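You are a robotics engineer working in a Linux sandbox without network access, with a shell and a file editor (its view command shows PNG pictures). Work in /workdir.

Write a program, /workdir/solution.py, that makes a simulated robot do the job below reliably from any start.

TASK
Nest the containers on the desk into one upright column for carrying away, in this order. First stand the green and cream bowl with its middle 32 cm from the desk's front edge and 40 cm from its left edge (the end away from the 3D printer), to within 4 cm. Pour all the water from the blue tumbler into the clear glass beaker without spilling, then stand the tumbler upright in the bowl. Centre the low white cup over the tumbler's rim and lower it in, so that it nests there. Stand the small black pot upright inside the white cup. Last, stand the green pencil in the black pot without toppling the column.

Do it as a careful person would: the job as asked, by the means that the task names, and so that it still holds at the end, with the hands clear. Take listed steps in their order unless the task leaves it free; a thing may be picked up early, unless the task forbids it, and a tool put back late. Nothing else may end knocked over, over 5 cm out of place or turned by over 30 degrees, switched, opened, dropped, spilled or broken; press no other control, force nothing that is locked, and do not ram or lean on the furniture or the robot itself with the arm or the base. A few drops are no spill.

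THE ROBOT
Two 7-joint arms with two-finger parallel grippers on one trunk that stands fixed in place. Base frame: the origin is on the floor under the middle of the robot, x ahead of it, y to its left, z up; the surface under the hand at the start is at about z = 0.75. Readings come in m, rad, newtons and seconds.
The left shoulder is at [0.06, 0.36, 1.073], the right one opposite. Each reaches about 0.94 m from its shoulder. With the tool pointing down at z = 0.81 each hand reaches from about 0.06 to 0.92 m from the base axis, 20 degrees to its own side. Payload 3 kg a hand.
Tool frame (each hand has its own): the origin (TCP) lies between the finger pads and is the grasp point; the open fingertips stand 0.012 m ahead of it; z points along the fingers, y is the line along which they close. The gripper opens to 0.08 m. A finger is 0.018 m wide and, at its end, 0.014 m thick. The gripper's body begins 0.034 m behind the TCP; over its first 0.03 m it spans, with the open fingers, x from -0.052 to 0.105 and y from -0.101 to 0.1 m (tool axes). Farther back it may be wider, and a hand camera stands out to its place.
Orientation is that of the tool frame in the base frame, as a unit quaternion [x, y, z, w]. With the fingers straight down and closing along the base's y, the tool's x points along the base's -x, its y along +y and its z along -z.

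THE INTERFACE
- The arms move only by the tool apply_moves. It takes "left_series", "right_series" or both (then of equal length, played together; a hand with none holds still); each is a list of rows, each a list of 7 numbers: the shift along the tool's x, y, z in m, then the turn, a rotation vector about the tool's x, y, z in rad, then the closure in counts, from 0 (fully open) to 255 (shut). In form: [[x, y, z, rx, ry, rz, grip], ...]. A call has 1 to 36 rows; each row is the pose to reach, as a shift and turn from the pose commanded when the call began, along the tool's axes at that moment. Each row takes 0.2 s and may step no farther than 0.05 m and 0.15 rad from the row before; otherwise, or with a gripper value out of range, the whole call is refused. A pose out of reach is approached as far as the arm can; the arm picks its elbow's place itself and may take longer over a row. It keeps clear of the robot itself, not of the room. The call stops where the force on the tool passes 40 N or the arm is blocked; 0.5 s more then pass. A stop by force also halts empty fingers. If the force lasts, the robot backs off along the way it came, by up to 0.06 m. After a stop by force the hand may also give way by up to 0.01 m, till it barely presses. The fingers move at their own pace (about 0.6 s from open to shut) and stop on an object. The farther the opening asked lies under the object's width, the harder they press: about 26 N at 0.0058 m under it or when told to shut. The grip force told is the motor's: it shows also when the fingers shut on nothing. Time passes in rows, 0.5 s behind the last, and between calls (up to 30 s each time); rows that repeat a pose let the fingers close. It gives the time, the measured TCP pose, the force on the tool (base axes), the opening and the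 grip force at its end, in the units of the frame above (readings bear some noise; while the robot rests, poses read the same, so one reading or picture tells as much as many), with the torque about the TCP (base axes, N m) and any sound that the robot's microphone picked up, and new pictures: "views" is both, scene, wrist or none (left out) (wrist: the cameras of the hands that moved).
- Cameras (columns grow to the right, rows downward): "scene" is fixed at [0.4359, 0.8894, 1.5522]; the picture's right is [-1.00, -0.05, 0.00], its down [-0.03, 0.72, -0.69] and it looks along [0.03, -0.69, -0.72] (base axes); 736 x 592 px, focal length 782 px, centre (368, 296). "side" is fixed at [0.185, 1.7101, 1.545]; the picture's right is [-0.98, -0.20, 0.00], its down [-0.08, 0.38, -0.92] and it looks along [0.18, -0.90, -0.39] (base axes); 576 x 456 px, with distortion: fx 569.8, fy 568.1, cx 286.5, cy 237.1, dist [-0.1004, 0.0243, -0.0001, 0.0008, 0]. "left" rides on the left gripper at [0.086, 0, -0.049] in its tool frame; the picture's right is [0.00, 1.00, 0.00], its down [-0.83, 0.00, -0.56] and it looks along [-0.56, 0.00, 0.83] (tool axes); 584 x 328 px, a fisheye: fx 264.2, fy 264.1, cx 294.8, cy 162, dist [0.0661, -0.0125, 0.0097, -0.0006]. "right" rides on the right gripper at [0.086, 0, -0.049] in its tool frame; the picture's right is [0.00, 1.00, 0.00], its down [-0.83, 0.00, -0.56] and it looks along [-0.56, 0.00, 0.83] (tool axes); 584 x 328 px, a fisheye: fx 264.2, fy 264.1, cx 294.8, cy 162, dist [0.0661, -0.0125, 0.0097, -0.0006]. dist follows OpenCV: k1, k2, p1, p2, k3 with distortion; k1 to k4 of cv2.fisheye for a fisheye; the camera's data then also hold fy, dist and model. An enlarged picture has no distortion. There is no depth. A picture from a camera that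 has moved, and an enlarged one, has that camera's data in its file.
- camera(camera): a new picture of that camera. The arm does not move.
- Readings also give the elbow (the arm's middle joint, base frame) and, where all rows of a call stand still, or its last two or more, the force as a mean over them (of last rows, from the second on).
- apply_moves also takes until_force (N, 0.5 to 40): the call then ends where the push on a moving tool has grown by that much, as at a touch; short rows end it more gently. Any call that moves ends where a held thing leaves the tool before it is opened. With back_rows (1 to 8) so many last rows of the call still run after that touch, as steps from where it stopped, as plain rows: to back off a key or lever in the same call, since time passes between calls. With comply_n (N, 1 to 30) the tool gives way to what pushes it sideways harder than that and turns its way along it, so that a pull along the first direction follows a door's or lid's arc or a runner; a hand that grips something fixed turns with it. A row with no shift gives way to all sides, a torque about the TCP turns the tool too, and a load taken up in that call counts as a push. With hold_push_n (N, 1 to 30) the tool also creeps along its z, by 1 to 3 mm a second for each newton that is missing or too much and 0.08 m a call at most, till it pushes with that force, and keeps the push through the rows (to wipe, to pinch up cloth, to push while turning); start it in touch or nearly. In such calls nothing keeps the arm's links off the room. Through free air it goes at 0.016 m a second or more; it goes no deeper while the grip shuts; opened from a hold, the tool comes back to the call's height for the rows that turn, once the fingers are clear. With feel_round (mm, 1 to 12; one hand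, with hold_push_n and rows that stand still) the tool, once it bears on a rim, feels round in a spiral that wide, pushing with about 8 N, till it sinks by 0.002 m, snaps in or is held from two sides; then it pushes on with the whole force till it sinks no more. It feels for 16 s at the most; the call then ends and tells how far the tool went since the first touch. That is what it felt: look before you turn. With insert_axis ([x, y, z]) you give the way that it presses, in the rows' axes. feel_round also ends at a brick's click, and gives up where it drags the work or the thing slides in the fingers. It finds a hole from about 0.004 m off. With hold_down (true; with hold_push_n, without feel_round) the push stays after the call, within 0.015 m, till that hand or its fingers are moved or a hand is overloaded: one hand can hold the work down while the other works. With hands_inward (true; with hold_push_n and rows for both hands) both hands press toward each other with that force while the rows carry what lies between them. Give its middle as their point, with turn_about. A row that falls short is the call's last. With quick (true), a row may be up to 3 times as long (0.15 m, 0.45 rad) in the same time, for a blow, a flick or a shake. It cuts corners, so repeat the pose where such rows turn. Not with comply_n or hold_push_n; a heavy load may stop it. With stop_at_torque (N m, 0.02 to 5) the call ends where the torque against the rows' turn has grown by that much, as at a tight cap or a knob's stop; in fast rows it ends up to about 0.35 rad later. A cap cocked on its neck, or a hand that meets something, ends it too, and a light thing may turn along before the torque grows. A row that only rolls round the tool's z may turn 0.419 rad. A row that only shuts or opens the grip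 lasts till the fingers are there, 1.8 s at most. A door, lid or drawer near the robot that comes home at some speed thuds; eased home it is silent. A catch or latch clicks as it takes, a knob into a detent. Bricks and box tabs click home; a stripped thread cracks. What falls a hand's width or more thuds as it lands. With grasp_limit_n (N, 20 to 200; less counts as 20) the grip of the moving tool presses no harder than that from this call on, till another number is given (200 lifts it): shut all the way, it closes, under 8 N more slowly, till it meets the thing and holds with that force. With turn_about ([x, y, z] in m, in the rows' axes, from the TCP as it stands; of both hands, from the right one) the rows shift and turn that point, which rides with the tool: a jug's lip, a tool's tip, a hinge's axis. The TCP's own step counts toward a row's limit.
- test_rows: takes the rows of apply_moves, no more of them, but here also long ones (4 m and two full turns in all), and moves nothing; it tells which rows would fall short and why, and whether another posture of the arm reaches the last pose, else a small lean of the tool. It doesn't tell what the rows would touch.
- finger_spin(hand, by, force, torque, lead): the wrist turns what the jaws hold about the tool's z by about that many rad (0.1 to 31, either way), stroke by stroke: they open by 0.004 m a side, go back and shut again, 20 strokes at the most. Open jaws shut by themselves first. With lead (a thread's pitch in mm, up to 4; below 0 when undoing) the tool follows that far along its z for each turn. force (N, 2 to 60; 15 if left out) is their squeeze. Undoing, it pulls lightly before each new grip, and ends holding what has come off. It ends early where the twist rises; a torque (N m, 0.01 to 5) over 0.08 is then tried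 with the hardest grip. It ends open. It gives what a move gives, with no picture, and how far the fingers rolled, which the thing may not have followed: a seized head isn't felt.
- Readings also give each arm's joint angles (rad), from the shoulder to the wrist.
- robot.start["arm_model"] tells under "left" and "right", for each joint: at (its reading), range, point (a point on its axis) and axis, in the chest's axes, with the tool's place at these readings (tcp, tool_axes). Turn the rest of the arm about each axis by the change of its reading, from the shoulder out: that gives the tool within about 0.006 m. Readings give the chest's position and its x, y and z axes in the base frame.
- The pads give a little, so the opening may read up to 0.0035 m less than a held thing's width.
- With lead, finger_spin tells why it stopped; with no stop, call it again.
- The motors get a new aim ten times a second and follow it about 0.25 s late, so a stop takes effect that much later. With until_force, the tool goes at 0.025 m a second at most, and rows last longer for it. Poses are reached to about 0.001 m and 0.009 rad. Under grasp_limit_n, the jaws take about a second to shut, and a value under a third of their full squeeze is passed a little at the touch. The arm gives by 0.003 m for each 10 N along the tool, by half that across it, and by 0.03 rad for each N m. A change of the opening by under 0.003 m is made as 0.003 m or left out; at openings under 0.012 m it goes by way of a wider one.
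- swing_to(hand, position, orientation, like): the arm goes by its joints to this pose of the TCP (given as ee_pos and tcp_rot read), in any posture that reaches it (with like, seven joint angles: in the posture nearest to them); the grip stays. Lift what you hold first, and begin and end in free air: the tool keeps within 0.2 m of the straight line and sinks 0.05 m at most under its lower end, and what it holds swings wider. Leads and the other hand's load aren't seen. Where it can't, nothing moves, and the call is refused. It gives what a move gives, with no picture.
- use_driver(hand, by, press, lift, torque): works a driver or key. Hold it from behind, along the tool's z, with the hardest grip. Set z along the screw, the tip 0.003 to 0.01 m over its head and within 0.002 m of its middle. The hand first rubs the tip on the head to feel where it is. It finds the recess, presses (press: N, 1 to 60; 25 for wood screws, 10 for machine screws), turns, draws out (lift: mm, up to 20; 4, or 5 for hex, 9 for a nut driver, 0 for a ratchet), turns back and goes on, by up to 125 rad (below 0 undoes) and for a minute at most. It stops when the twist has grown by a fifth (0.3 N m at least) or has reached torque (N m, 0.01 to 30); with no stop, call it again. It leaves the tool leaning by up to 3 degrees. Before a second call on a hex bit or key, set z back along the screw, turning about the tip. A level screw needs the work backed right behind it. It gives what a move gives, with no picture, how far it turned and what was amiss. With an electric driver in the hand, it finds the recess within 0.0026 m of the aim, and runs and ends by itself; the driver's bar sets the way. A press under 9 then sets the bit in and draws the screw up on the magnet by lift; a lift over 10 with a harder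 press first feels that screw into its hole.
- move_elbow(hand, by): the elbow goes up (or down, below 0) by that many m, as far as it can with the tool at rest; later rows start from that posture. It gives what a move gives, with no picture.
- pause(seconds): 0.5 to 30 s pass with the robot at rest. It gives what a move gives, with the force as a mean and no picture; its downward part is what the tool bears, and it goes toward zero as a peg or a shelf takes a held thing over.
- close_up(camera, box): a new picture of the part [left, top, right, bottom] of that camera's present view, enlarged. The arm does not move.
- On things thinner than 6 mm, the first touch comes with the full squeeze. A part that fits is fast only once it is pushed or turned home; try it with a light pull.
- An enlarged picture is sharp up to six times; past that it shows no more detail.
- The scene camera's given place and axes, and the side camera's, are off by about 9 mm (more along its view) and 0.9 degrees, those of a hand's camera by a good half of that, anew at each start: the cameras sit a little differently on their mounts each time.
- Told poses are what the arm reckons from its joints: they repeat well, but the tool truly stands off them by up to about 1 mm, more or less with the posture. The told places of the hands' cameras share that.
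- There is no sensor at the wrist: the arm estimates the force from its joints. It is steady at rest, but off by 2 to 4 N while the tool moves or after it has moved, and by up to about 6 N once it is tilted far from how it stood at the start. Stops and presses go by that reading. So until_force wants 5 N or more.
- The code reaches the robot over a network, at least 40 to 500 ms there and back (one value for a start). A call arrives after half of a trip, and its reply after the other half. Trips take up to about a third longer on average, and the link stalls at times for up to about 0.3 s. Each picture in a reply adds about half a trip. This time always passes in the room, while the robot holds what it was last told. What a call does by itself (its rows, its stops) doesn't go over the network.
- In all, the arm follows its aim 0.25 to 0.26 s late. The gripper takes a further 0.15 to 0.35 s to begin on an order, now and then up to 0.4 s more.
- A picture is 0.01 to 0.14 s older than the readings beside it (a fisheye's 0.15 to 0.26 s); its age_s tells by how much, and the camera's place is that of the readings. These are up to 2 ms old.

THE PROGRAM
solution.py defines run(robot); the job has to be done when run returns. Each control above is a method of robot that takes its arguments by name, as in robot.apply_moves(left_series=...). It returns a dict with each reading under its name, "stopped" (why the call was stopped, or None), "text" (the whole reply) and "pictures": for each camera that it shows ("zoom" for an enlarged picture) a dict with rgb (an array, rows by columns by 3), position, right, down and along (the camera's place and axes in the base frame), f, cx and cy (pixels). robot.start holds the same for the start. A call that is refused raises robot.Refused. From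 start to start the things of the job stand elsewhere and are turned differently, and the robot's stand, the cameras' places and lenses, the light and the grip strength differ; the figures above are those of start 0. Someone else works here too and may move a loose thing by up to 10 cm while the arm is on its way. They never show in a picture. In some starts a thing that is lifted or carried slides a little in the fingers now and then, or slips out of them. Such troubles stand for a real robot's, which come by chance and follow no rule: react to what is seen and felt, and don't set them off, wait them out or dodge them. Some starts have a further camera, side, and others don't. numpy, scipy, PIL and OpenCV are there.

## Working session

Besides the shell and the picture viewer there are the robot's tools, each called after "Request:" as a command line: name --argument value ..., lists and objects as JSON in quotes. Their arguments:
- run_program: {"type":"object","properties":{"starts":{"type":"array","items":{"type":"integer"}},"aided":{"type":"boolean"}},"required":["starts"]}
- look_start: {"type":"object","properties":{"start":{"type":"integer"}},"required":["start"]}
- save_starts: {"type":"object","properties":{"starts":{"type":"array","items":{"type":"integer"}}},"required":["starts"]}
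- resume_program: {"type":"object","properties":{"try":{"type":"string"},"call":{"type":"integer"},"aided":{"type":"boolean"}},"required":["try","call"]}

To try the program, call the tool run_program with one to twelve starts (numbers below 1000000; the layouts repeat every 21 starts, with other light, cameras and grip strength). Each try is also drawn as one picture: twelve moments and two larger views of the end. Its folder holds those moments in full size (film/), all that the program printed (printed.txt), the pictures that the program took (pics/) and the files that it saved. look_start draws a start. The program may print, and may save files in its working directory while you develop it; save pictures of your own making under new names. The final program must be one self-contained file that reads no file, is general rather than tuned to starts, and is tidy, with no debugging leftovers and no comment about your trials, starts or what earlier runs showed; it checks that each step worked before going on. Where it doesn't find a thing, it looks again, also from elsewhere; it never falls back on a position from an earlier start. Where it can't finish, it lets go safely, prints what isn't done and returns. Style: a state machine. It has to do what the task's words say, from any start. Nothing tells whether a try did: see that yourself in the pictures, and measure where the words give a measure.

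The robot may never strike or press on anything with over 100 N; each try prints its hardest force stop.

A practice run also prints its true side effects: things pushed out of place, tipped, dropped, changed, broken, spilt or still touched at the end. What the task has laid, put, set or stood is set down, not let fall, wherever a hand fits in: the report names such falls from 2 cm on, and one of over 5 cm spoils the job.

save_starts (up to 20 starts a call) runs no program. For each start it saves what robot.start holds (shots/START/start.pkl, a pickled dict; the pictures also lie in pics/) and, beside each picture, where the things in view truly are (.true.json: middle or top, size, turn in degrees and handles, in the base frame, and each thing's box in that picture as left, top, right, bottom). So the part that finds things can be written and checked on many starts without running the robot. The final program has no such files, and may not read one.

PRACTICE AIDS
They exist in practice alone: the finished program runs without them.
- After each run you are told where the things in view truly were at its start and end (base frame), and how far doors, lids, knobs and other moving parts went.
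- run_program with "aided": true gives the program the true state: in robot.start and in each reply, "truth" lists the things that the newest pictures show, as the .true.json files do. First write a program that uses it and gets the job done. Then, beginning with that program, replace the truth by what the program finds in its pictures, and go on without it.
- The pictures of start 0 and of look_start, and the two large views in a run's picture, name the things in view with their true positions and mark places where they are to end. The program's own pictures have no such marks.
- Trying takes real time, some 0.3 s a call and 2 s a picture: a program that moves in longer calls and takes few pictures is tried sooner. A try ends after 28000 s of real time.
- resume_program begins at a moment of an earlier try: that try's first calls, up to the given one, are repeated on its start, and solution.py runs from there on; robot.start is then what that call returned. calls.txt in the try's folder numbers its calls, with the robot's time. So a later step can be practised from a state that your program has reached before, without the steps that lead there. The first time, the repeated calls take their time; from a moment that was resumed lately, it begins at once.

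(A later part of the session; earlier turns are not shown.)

View /workdir/o.png

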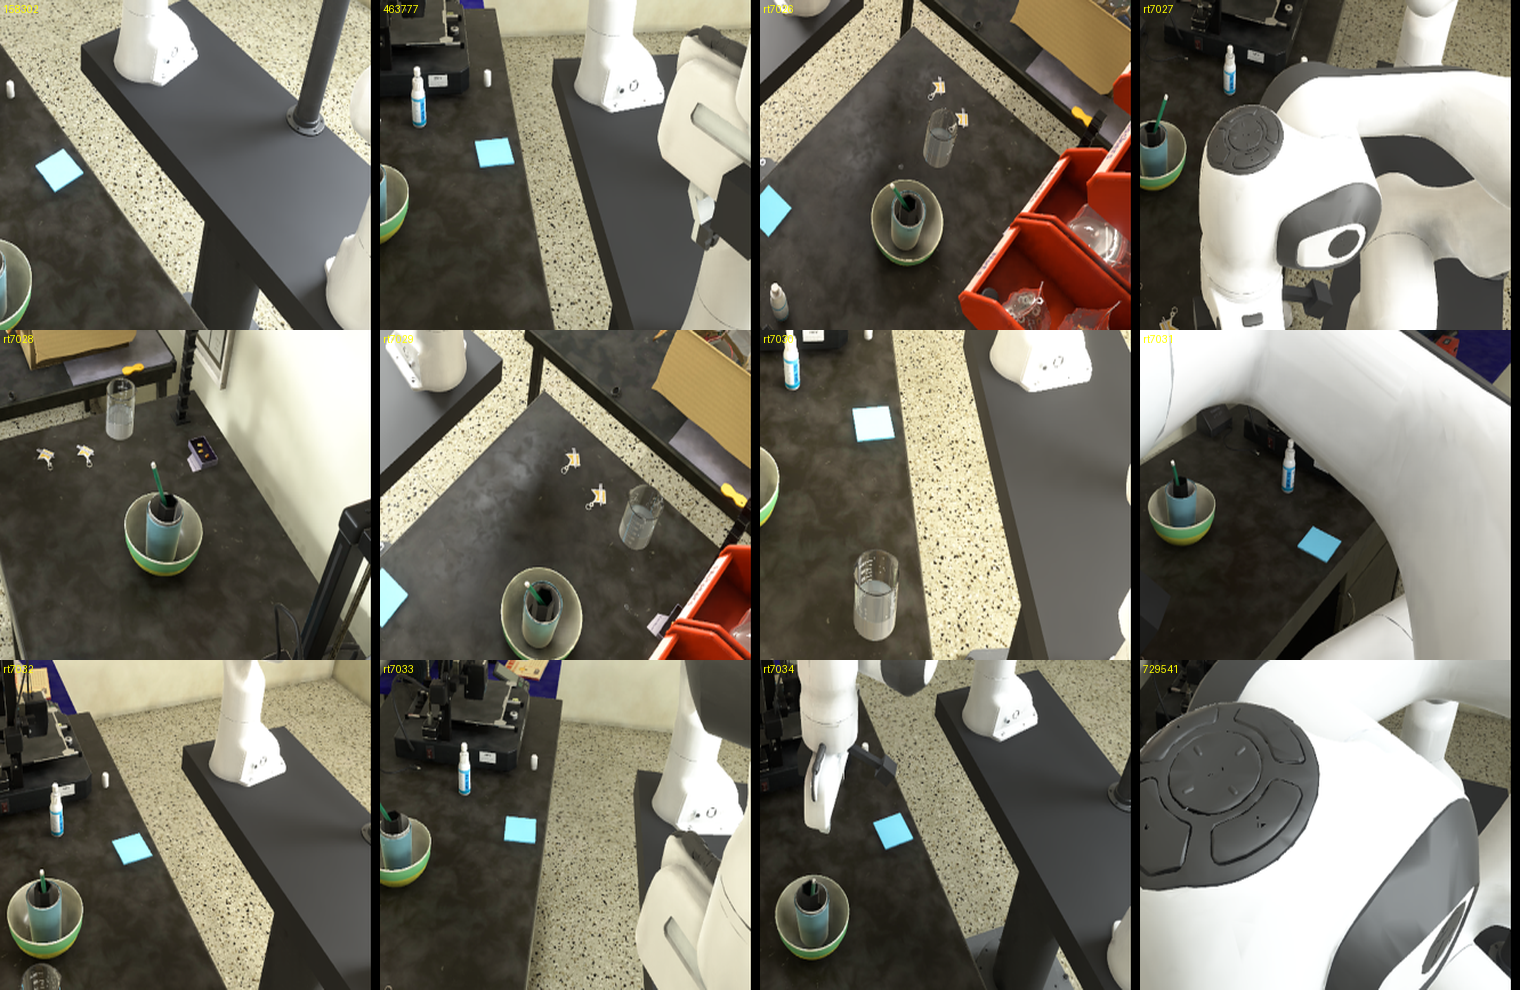

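```bash
cd /workdir && sed -n 1363,1827p solution.py
```

```text
class State(Enum):
    SURVEY = auto()
    MAKE_ROOM = auto()
    PLACE_BOWL = auto()
    POUR = auto()
    STAND_TUMBLER = auto()
    NEST_CUP = auto()
    STAND_POT = auto()
    STAND_PENCIL = auto()
    INSPECT = auto()
    STAND_UP = auto()
    RECOVER = auto()
    DONE = auto()
    GIVE_UP = auto()


STACKING = {TUMBLER: State.STAND_TUMBLER, CUP: State.NEST_CUP, POT: State.STAND_POT, PENCIL: State.STAND_PENCIL}
MOST_STEPS = 50
MOST_SETBACKS = 6
MOST_REGRIPS = 3
MOST_SLIDE = 0.009
MOST_SWING = 0.02
TOUCH = 7.0
EARLY_TOUCH = 0.025
HIGH = 1.04

# Views of the desk for the left hand, which the right hand mirrors, and shifts for looking from elsewhere.
SURVEY_POSES = poses_at([(0.47, 0.22, 1.11), (0.56, 0.24, 1.10), (0.56, 0.22, 1.10), (0.52, 0.18, 1.10)],
                        np.radians([0, 0, -90, -175]), np.radians([-20, 0, -20, -14]))
SURVEY_MIRROR = 0.17
SURVEY_SHIFTS = np.array([(0, 0, 0), (0.04, -0.04, 0), (-0.04, -0.03, 0.01)])


class Job:
    """The state machine.  Each state's method gives the next state or raises a Setback.
    A search that is left with nothing to choose from counts as a setback too."""

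    def __init__(self, robot):
        self.link = Link(robot)
        self.arms = [Arm(self.link, "left"), Arm(self.link, "right")]
        self.room = Room()
        self.eyes = Eyes(self.link, self.room)
        self.planner = Planner(self.room)
        self.poured = False
        self.spilt = False
        self.surveys = 0
        self.regrips = Counter()

    def run(self):
        steps = {
            State.SURVEY: self.survey,
            State.MAKE_ROOM: self.make_room,
            State.PLACE_BOWL: self.place_bowl,
            State.POUR: self.pour,
            State.STAND_TUMBLER: lambda: self.stack(TUMBLER),
            State.NEST_CUP: lambda: self.stack(CUP),
            State.STAND_POT: lambda: self.stack(POT),
            State.STAND_PENCIL: lambda: self.stack(PENCIL),
            State.INSPECT: self.inspect,
            State.STAND_UP: self.stand_up,
            State.RECOVER: self.recover,
        }
        state, setbacks = State.SURVEY, Counter()
        for _ in range(MOST_STEPS):
            print(state.name)
            if state not in steps:
                break
            try:
                state = steps[state]()
            except (Setback, LookupError, ValueError) as setback:
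                print(f"  setback: {setback}")
                setbacks[state] += 1
                state = State.RECOVER if setbacks[state] < MOST_SETBACKS else State.GIVE_UP
        for arm in self.arms:
            with suppress(Setback):
                self.let_go(arm)
                self.park(arm)
        self.report()

    def next_state(self):
        """The first step of the job that is not done yet, if its things have been found."""
        if self.fallen():
            return State.STAND_UP
        if BOWL not in self.room.stacked:
            state, needs = State.PLACE_BOWL, [BOWL]
        elif not self.poured:
            state, needs = State.POUR, [TUMBLER, BEAKER]
        elif len(self.room.stacked) < len(COLUMN):
            shape = COLUMN[len(self.room.stacked)]
            state, needs = STACKING[shape], [shape]
        else:
            return State.DONE
        at_hand = [*self.room.things, *[arm.held.shape for arm in self.arms if arm.held]]
        return state if all(shape in at_hand for shape in needs) else State.GIVE_UP

    def fallen(self):
        return [shape for shape, thing in self.room.things.items() if thing.fallen]

    def report(self):
        undone = []
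        if self.room.corner is None or not self.room.bowl_is_placed():
            undone.append("the bowl is not at its place")
        if self.spilt or not self.poured:
            undone.append("the water is spilt" if self.spilt else "the water is not poured")
        undone += [f"the {shape.name} is not in the column" for shape in STACKING if shape not in self.room.stacked]
        print(f"Not done: {'; '.join(undone)}." if undone else "The column stands.")

    # ---- states

    def survey(self):
        """Look over the desk with both hands, and again from elsewhere while something is missing."""
        for _ in SURVEY_SHIFTS:
            poses = shifted(SURVEY_POSES, SURVEY_SHIFTS[self.surveys % len(SURVEY_SHIFTS)])
            mirrored = shifted(poses * [1, -1, 1, -1, 1, 1], [0, SURVEY_MIRROR, 0])
            self.surveys += 1
            views = []
            for arm in self.arms:
                self.bring_in(arm)
                self.rise(arm)
                arm.aim_opening(FULL_OPENING)
                for pose in poses if arm.side == "left" else mirrored:
                    arm.go(pose, FREE)
                    views.append(self.eyes.look(arm))
            self.eyes.survey(views)
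            if all(shape in self.room.things for shape in (*COLUMN, BEAKER)):
                break
        return self.next_state()

    def make_room(self):
        """Set aside a thing that stands on the bowl's place."""
        self.set_aside(self.in_the_way(self.bowl_place())[0])
        return State.PLACE_BOWL

    def place_bowl(self):
        foot = self.bowl_place()
        if self.in_the_way(foot):
            return State.MAKE_ROOM
        arm = self.take(BOWL, lambda arm, held: self.planner.standing_costs(arm, held, foot))
        self.put_on_desk(arm, self.bowl_place)
        if not self.room.bowl_is_placed():
            raise Setback("the bowl is not at its place")
        self.room.stacked = [BOWL]
        return self.next_state()

    def pour(self):
        arm = self.take(TUMBLER, self.planner.pouring_costs,
                        lambda arm, held: self.planner.standing_costs(arm, held, self.room.seat(TUMBLER)))
        for _ in range(4):
            beaker = self.room.things[BEAKER]
            paths, costs = self.planner.pours(arm, arm.held)
            order = self.planner.ranked(arm, paths[:, 0], costs, "pour")
            swerve, yaw = divmod(order[self.travel(arm, paths[order, 0], BRIMFUL)], len(YAWS))
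            self.eyes.refresh(self.check_grip(arm), BEAKER)
            if self.room.things[BEAKER].distance_to(beaker) < 0.006:
                break
        else:
            raise Setback("the beaker does not stay where it was seen")
        self.tip(arm, pouring_paths(arm.held, self.room.things[BEAKER], YAWS, SWERVES[swerve])[yaw])
        self.check_width(arm, arm.held)
        if shows_water(self.eyes.look(arm)):
            raise Setback("there is water left in the tumbler")
        self.poured = True
        return self.next_state()

    def stack(self, shape):
        """Put the next thing into the column."""
        def seat():
            if shape is TUMBLER and not self.room.bowl_is_placed():
                raise Setback("the bowl is no longer at its place")
            return self.room.seat(shape)

        arm = self.take(shape, lambda arm, held: self.planner.standing_costs(arm, held, seat()))
        left = self.put(arm, seat, over=self.room.stacked)
        if shape is PENCIL:
            self.room.note(left)
            self.room.stacked.append(PENCIL)
            return State.INSPECT
        view = self.eyes.look(arm)
        self.eyes.refresh(view, BOWL)
        if not self.eyes.seek_in_column([view], shape):
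            raise Setback(f"the {shape.name} is not seen in the column")
        return self.next_state()

    def inspect(self):
        """Look at the finished column from three sides, which shows where the pencil went."""
        arm = max(self.arms, key=lambda arm: arm.pose[0])
        arm.aim_opening(FULL_OPENING)
        views = []
        for yaws in np.outer([1, 0, -1], np.radians([50, 70, 30])) * np.copysign(1, arm.pose[3]):
            self.travel(arm, poses_at(self.room.things[BOWL].foot + 0.28 * UP - 0.05 * heading(yaws), yaws, 0.0), FREE)
            views.append(self.eyes.look(arm))
            self.eyes.refresh(views[-1], BOWL)
        self.eyes.check_column(views)
        if len(self.room.stacked) < len(COLUMN):
            raise Setback("the column is not seen whole")
        return State.DONE

    def stand_up(self):
        """Bring a fallen container to a free place.  Where one grip can't right it, it is laid on its side first."""
        shape = self.fallen()[0]
        self.spilt |= shape is TUMBLER and not self.poured
        self.set_aside(shape)
        return State.SURVEY

    def recover(self):
        for arm in self.arms:
            self.let_go(arm)
        return State.SURVEY

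    # ---- places

    def bowl_place(self):
        """The place asked for, or up to 15 mm beside it where that leaves more room."""
        x, y = pose_grid(*[np.linspace(-0.015, 0.015, 7)] * 2)
        feet = self.room.on_desk(BOWL_SPOT[0] + x, BOWL_SPOT[1] + y)
        room = np.minimum(self.room.gap(as_spheres(feet), [BOWL]) - BOWL.rim_radius, 0.025)
        off = np.hypot(x, y)
        if room[off <= 0.015].max() < 0.014:
            return self.room.on_desk(*BOWL_SPOT)
        return feet[np.argmax(np.where(off <= 0.015, room - 0.3 * off, -1))]

    def in_the_way(self, foot):
        """The things of the column that a bowl standing at `foot` would come too near."""
        bowl = np.array([[*foot, BOWL.rim_radius]])
        return [shape for shape in COLUMN[1:]
                if self.room.gap(bowl, [other for other in self.room.things if other is not shape]) < 0.013]

    def room_at(self, feet, shape):
        """The gap that a thing would have around it at each place; none where the desk is not bare."""
        radius = shape.rim_radius + 0.005
        usable = self.room.within_desk(feet, radius) & is_bare(self.eyes.overview, feet, radius)
        return np.where(usable, self.room.gap(as_spheres(feet), [shape]) - shape.rim_radius, 0.0)

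    def free_place(self, shape):
        """A spot on the desk, near the thing and well clear of all else and of the bowl's place."""
        feet = self.room.on_desk(*pose_grid(np.arange(0.09, 0.40, 0.015), np.arange(-0.62, -0.1, 0.015)))
        from_bowl = np.linalg.norm(feet - self.room.on_desk(*BOWL_SPOT), axis=1) - BOWL.rim_radius - shape.rim_radius
        room = np.minimum(self.room_at(feet, shape), from_bowl)
        if room.max() < 0.025:
            raise Setback(f"there is no free place for the {shape.name}")
        thing = self.room.things[shape]
        worth = np.minimum(room, 0.06 if thing.upright else 0.11) - 0.15 * np.linalg.norm(feet - thing.foot, axis=1)
        return feet[np.argmax(np.where(room >= 0.025, worth, -1))]

    # ---- moving an arm

    def travel(self, arm, goals, pace):
        """Go to the first of the goals that has a clear way, and give its index.
        The tumbler could knock things over if it slid unnoticed, so its grip is checked on the way."""
        for index, goal in enumerate(np.array(goals, float)[:8]):
            way = self.planner.way(arm, goal)
            if way is not None:
                *first, last = legs(way, arm.pose[2]) if arm.held and arm.held.shape is TUMBLER else [way]
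                for leg in first:
                    arm.go(leg, pace)
                    self.check_grip(arm)
                arm.go(last, pace)
                return index
        raise Setback(f"the {arm.side} arm has no clear way")

    def rise(self, arm):
        """Bring a hand to the free air over the desk."""
        if arm.pose[2] < HIGH:
            unwound = [0.42, 0.09 + 0.19 * arm.outward, 1.08, 0, 0, 0]
            self.travel(arm, [unwound, raised(arm.pose, 1.08 - arm.pose[2])], FREE)

    def park(self, arm):
        if not arm.parked:
            self.rise(arm)
            arm.go(np.array([arm.gate, arm.rest]), FREE)

    def bring_in(self, arm):
        """Give one arm the desk.  It starts with its elbow up, which keeps the shoulder off its limits."""
        for other in self.arms:
            if other is not arm:
                self.park(other)
        if arm.parked:
            arm.go(arm.gate, FREE)
            self.link.call("move_elbow", hand=arm.side, by=0.2)

    # ---- taking

    def approach(self, shape, stages):
        """Bring an open hand to just over a thing, looking on the way.  Gives the arm and the grip."""
        for _ in range(5):
            planned = dict(self.room.things)
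            arm, pose = self.planner.best_grip(self.arms, planned[shape], stages)
            self.bring_in(arm)
            arm.aim_opening(grips(planned[shape])[1])
            self.travel(arm, [raised(pose, HOVER)], FREE)
            for height in (0.038, None):
                self.eyes.refresh(self.eyes.look(arm), shape)
                if any(self.room.things[other].distance_to(thing) > 0.012 for other, thing in planned.items()):
                    arm.go(raised(arm.pose, pose[2] + HOVER - arm.pose[2]), CARRY)
                    break
                poses, _ = grips(self.room.things[shape])
                pose = min(poses, key=lambda grip: np.linalg.norm(grip - pose), default=pose)
                if height is None:
                    return arm, pose
                arm.go(raised(pose, height), CARRY)
        raise Setback(f"the {shape.name} does not stay where it was seen")

    def take(self, shape, *stages):
        """Grip a thing and lift it just off the desk, unless it is held already.  Gives the arm."""
        for arm in self.arms:
            if arm.held:
                return arm
        arm, pose = self.approach(shape, stages)
        planned = self.room.things[shape]
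        arm.go(raised(pose, 0.033), CREEP)
        if arm.glide(pose, CREEP, until_force=TOUCH + 2) and arm.pose[2] > pose[2] + 0.002:
            raise Setback(f"the fingers met something on the way down to the {shape.name}")
        self.eyes.refresh(self.eyes.look(arm), shape)
        if self.room.things[shape].distance_to(planned) > 0.007:
            raise Setback(f"the {shape.name} is no longer between the fingers")
        arm.set_opening(0)
        self.check_width(arm, self.room.things[shape].in_tool(arm.pose))
        arm.held = as_held(self.room.things.pop(shape), arm.pose)
        if shape is not BOWL:
            arm.held = arm.held.moved(-arm.held.middle * [0, 1, 0])
        arm.as_taken = self.eyes.look(arm)
        out = -frame(arm.pose)[:, 2] if planned.fallen else UP
        arm.go(shifted(arm.pose, first_lift(planned) * out / out[2]), CREEP)
        self.check_grip(arm)
        return arm

    @staticmethod
    def holds(arm, held):
        """Whether the fingers stand as far apart as the thing between them is wide."""
        width = held.shape.height if abs(held.axis[1]) > 0.7 else 2 * held.shape.rim_radius
        least, most = (EMPTY_GRIP, 0.012) if held.shape is BOWL else (0.8 * width - 0.002, 1.1 * width + 0.005)
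        return least < arm.width < most

    def check_width(self, arm, held):
        if not self.holds(arm, held):
            raise Setback(f"the {held.shape.name} is not between the fingers")

    def check_grip(self, arm):
        """See that the held thing still sits well in the fingers.  Gives the picture."""
        self.check_width(arm, arm.held)
        view = self.eyes.look(arm)
        seen = as_slid(view)
        if seen.distance_to(view.held[0]) > MOST_SLIDE:
            self.note_slip(arm, seen.in_tool(view.pose))
        return view

    def note_slip(self, arm, held):
        """Go by how the thing sits now.  If it has moved far, it is to be set down and taken afresh."""
        moved, arm.held = held.distance_to(arm.held), held
        if moved > (MOST_SWING if held.shape is PENCIL else MOST_SLIDE):
            self.regrips[held.shape] += 1
            if self.regrips[held.shape] <= MOST_REGRIPS:
                raise Setback(f"the {held.shape.name} slid in the fingers")

    # ---- pouring and putting

    def tip(self, arm, path):
        """Tip the tumbler along the path, let it drain, and right it the same way."""
        beaker = self.room.things[BEAKER]
        try:
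            arm.go(path[:DRY_POSES], POURING)
            self.eyes.refresh(self.eyes.look(arm), BEAKER)
            if self.room.things[BEAKER].distance_to(beaker) > 0.012:
                raise Setback("the beaker is no longer under the tumbler's lip")
            arm.go(path[DRY_POSES:], POURING)
            self.link.call("pause", seconds=6.0)
        finally:
            self.link.call("pause", seconds=1.0)
            if self.holds(arm, arm.held):
                arm.go(path[np.argmin(np.linalg.norm(path - arm.pose, axis=1))::-1], BRIMFUL)

    def put(self, arm, foot, over=()):
        """Stand the held thing with its foot at the point that the function `foot` gives,
        coming down from above the things `over`.  Gives the thing as it is left."""
        shape = arm.held.shape
        pace = BRIMFUL if shape is TUMBLER and not self.poured else CARRY
        clear = max([self.room.things[other].top[2] - foot()[2] for other in over], default=0.0)
        for _ in range(4):
            planned = foot()
            goals = raised(standing_poses(arm.held, planned, YAWS), clear + CARRY_HEIGHT)
            costs = self.planner.standing_costs(arm, arm.held, planned)
            order = self.planner.ranked(arm, goals, costs, f"stand the {shape.name}")
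            yaw = YAWS[order[self.travel(arm, goals[order], pace)]]
            self.check_width(arm, arm.held)
            view = self.eyes.look(arm)
            if shape is PENCIL:
                self.note_slip(arm, as_swung(view, arm.as_taken).in_tool(view.pose))
            self.eyes.refresh(view, BOWL if over else None)
            if np.linalg.norm(foot() - planned) < 0.008:
                break
        else:
            raise Setback(f"the place for the {shape.name} does not stay where it was seen")
        seated = standing_poses(arm.held, foot(), np.array([yaw]))[0]
        arm.go(raised(seated, clear + 0.014), CREEP)
        lowest = raised(seated, -0.004)
        if TUMBLER in over:
            lowest[2] = max(lowest[2], self.room.things[TUMBLER].top[2] + 0.001 + tip_depth(seated[4]))
        arm.glide(lowest, CREEP, until_force=TOUCH)
        if arm.width > EMPTY_GRIP and arm.pose[2] > max(lowest[2], seated[2]) + EARLY_TOUCH:
            arm.go(raised(seated, clear + CARRY_HEIGHT), CREEP)
            raise Setback(f"the {shape.name} met something on the way down")
        self.check_width(arm, arm.held)
        left = arm.held.in_base(seated)
        self.release(arm)
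        return left

    def put_on_desk(self, arm, foot):
        left = self.put(arm, foot)
        self.room.note(left)
        self.eyes.refresh(self.eyes.look(arm), left.shape)

    def set_aside(self, shape):
        foot = self.free_place(shape)
        arm = self.take(shape, lambda arm, held: self.planner.standing_costs(arm, held, foot))
        self.put_on_desk(arm, lambda: foot)

    def part_with(self, arm):
        """Note that the hand's thing is no longer held, and where it left.  Gives its shape."""
        shape, arm.held = arm.held.shape, None
        self.room.last_seen[shape] = arm.pose[:3]
        return shape

    def release(self, arm):
        """Open the fingers and draw the hand back."""
        shape = self.part_with(arm)
        arm.set_opening(0.04 if shape is BOWL else arm.width + 0.018)
        pose = arm.pose
        if shape is PENCIL:
            pose = shifted(pose, -0.05 * frame(pose)[:, 2])
        arm.go(np.array([pose, raised(pose, 0.03)]), CREEP)
        arm.go(raised(pose, 0.085), CARRY)

    def set_down(self, arm):
        """Set the held thing down where it is if the desk is free there, or else where it was taken."""
        def lowered(pose):
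            return raised(pose, -height_over_desk(carried(pose, arm.held.spheres())))

        thing, taken, taken_at = arm.held.in_base(lowered(arm.pose)), arm.as_taken.held[0], arm.as_taken.pose
        if not (thing.upright and thing.shape is not PENCIL and self.room_at(thing.foot[None], thing.shape)[0] > 0.005):
            sunk = max(lowered(taken_at)[2] - taken_at[2], 0)
            way = self.planner.way(arm, raised(taken_at, first_lift(taken) + sunk))
            if way is not None:
                arm.go(way, BRIMFUL)
                if thing.shape is PENCIL:
                    arm.held = taken.in_tool(taken_at)  # the desk turns it level again
        arm.glide(raised(lowered(arm.pose), -0.004), CREEP, until_force=TOUCH)
        self.release(arm)

    def let_go(self, arm):
        """Set down whatever the hand still holds, open it and lift it clear."""
        if arm.pose[2] > HIGH and not arm.held:
            return
        self.link.call("pause", seconds=1.0)
        if arm.held and arm.width > EMPTY_GRIP:
            self.set_down(arm)
            return
        if arm.held:
            self.part_with(arm)
        if arm.closure == SHUT and arm.width > EMPTY_GRIP:
            arm.set_opening(arm.width + 0.018)
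        arm.go(raised(arm.pose, 0.06), CARRY)


def run(robot):
    Job(robot).run()
```

```bash
cd /workdir && cat > pours.py <<'E'
import glob,sys,re,json
from PIL import Image,ImageDraw
runs=sorted(glob.glob('runs/038_*'))+sorted(glob.glob('runs/039_*'))
W=Image.new('RGB',(4*390,6*220))
for i,r in enumerate(runs):
    calls=[l.split() for l in open(f'{r}/calls.txt') if re.match(r'\d+ ',l)]
    names=[c[-1] for c in calls]
    pics=sorted(f for f in glob.glob(f'{r}/pics/*.png') if '/000_' not in f)
    cams=[k for k,n in enumerate(names) if n=='camera']
    pauses=[k for k in range(len(names)-1) if names[k]=='pause' and names[k+1]=='pause']
    k=[c for c in cams if c>pauses[-1]][0]
    f=pics[cams.index(k)]
    print(r,len(cams),len(pics),pauses,f[-14:])
    im=Image.open(f).convert('RGB').resize((390,219),Image.LANCZOS)
    ImageDraw.Draw(im).text((3,3),r[-6:],fill='yellow'); W.paste(im,(390*(i%4),220*(i//4)))
W.save('o.png')
E
python pours.py
```

```text
runs/038_start7014 63 63 [64] s/087_left.png
runs/038_start7015 57 57 [79] s/104_left.png
runs/038_start7016 70 70 [81] s/110_left.png
runs/038_start7017 56 56 [79] s/107_left.png
runs/038_start7018 53 53 [68] s/092_left.png
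runs/038_start7019 51 51 [67] s/091_left.png
runs/038_start7020 50 50 [60] s/084_left.png
runs/038_start7021 51 51 [64] s/086_left.png
runs/038_start7022 52 52 [64] s/090_left.png
runs/038_start7023 51 51 [64] s/090_left.png
runs/038_start7024 52 52 [66] s/091_left.png
runs/038_start7025 49 49 [60] s/084_left.png
runs/039_start158302 53 53 [68] s/092_left.png
runs/039_start463777 50 50 [64] s/086_left.png
runs/039_start7026 69 69 [121] s/156_left.png
runs/039_start7027 50 50 [64] s/086_left.png
runs/039_start7028 55 55 [68] s/092_left.png
runs/039_start7029 52 52 [66] s/088_left.png
runs/039_start7030 50 50 [62] s/085_left.png
runs/039_start7031 52 52 [66] s/091_left.png
runs/039_start7032 60 60 [94] s/122_left.png
runs/039_start7033 52 52 [64] s/088_left.png
runs/039_start7034 51 51 [64] s/085_left.png
runs/039_start729541 59 59 [79] s/107_left.png
```

View /workdir/o.png

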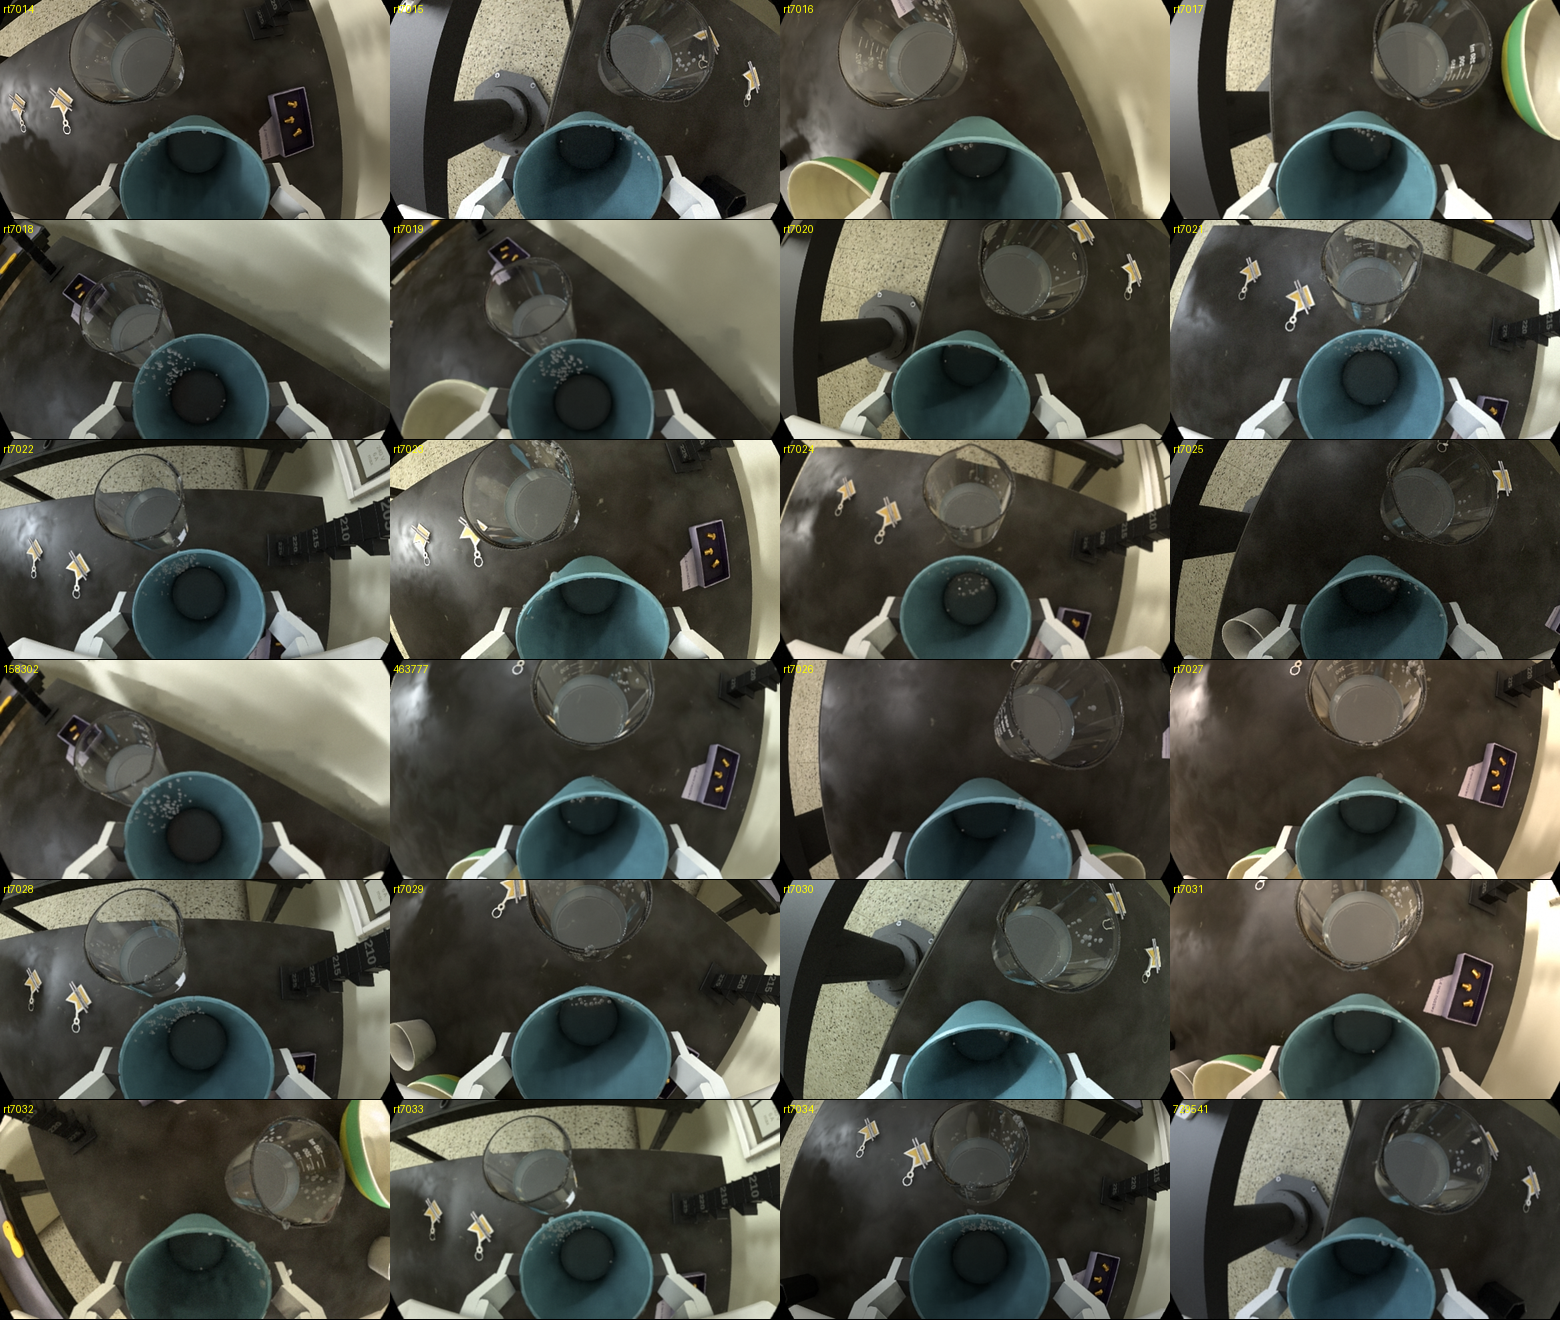

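```bash
cd /workdir && for r in runs/038_* runs/039_*; do cmp -s solution.py $r/solution.py || echo DIFFERS $r; done; echo checked; grep -n "open(\|truth\|pickle\|imwrite\|\.save(" solution.py; grep -H "setback" runs/038_*/printed.txt runs/039_*/printed.txt; echo; for r in runs/0[23]*; do n=$(wc -l < $r/solution.py); if [ $n -gt 500 ]; then echo "$(echo $r | cut -c6-8) $(md5sum < $r/solution.py | cut -c1-6) $(tail -1 $r/printed.txt | cut -c1-60)"; fi; done | sort | uniq -c; for r in runs/0[01]*; do n=$(wc -l < $r/solution.py); if [ $n -gt 500 ]; then echo "$r $n $(tail -1 $r/printed.txt | cut -c1-60)"; fi; done
```

```text
checked
runs/038_start7014/printed.txt:  setback: the left arm stopped: stopped in row 5 (left hand): the held thing left the tool; the commanded pose is now the measured one
runs/038_start7016/printed.txt:  setback: the right arm stopped: stopped in row 7 (right hand): the held thing left the tool; the commanded pose is now the measured one
runs/039_start7026/printed.txt:  setback: the tumbler slid in the fingers

     12 024 37931d The column stands.
     12 025 37931d The column stands.
      1 031 74f6b0 Not done: the pencil is not in the column.
      2 031 74f6b0 Not done: the pot is not in the column; the pencil is not in
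      9 031 74f6b0 The column stands.
     12 032 bb80ec The column stands.
      1 033 bb80ec Not done: the pencil is not in the column.
     11 033 bb80ec The column stands.
     12 038 acba3a The column stands.
     12 039 acba3a The column stands.
runs/017_start100 1686 The column stands.
runs/017_start101 1686 The column stands.
runs/017_start102 1686 The column stands.
runs/017_start103 1686 The column stands.
runs/017_start104 1686 The column stands.
runs/017_start105 1686 The column stands.
```

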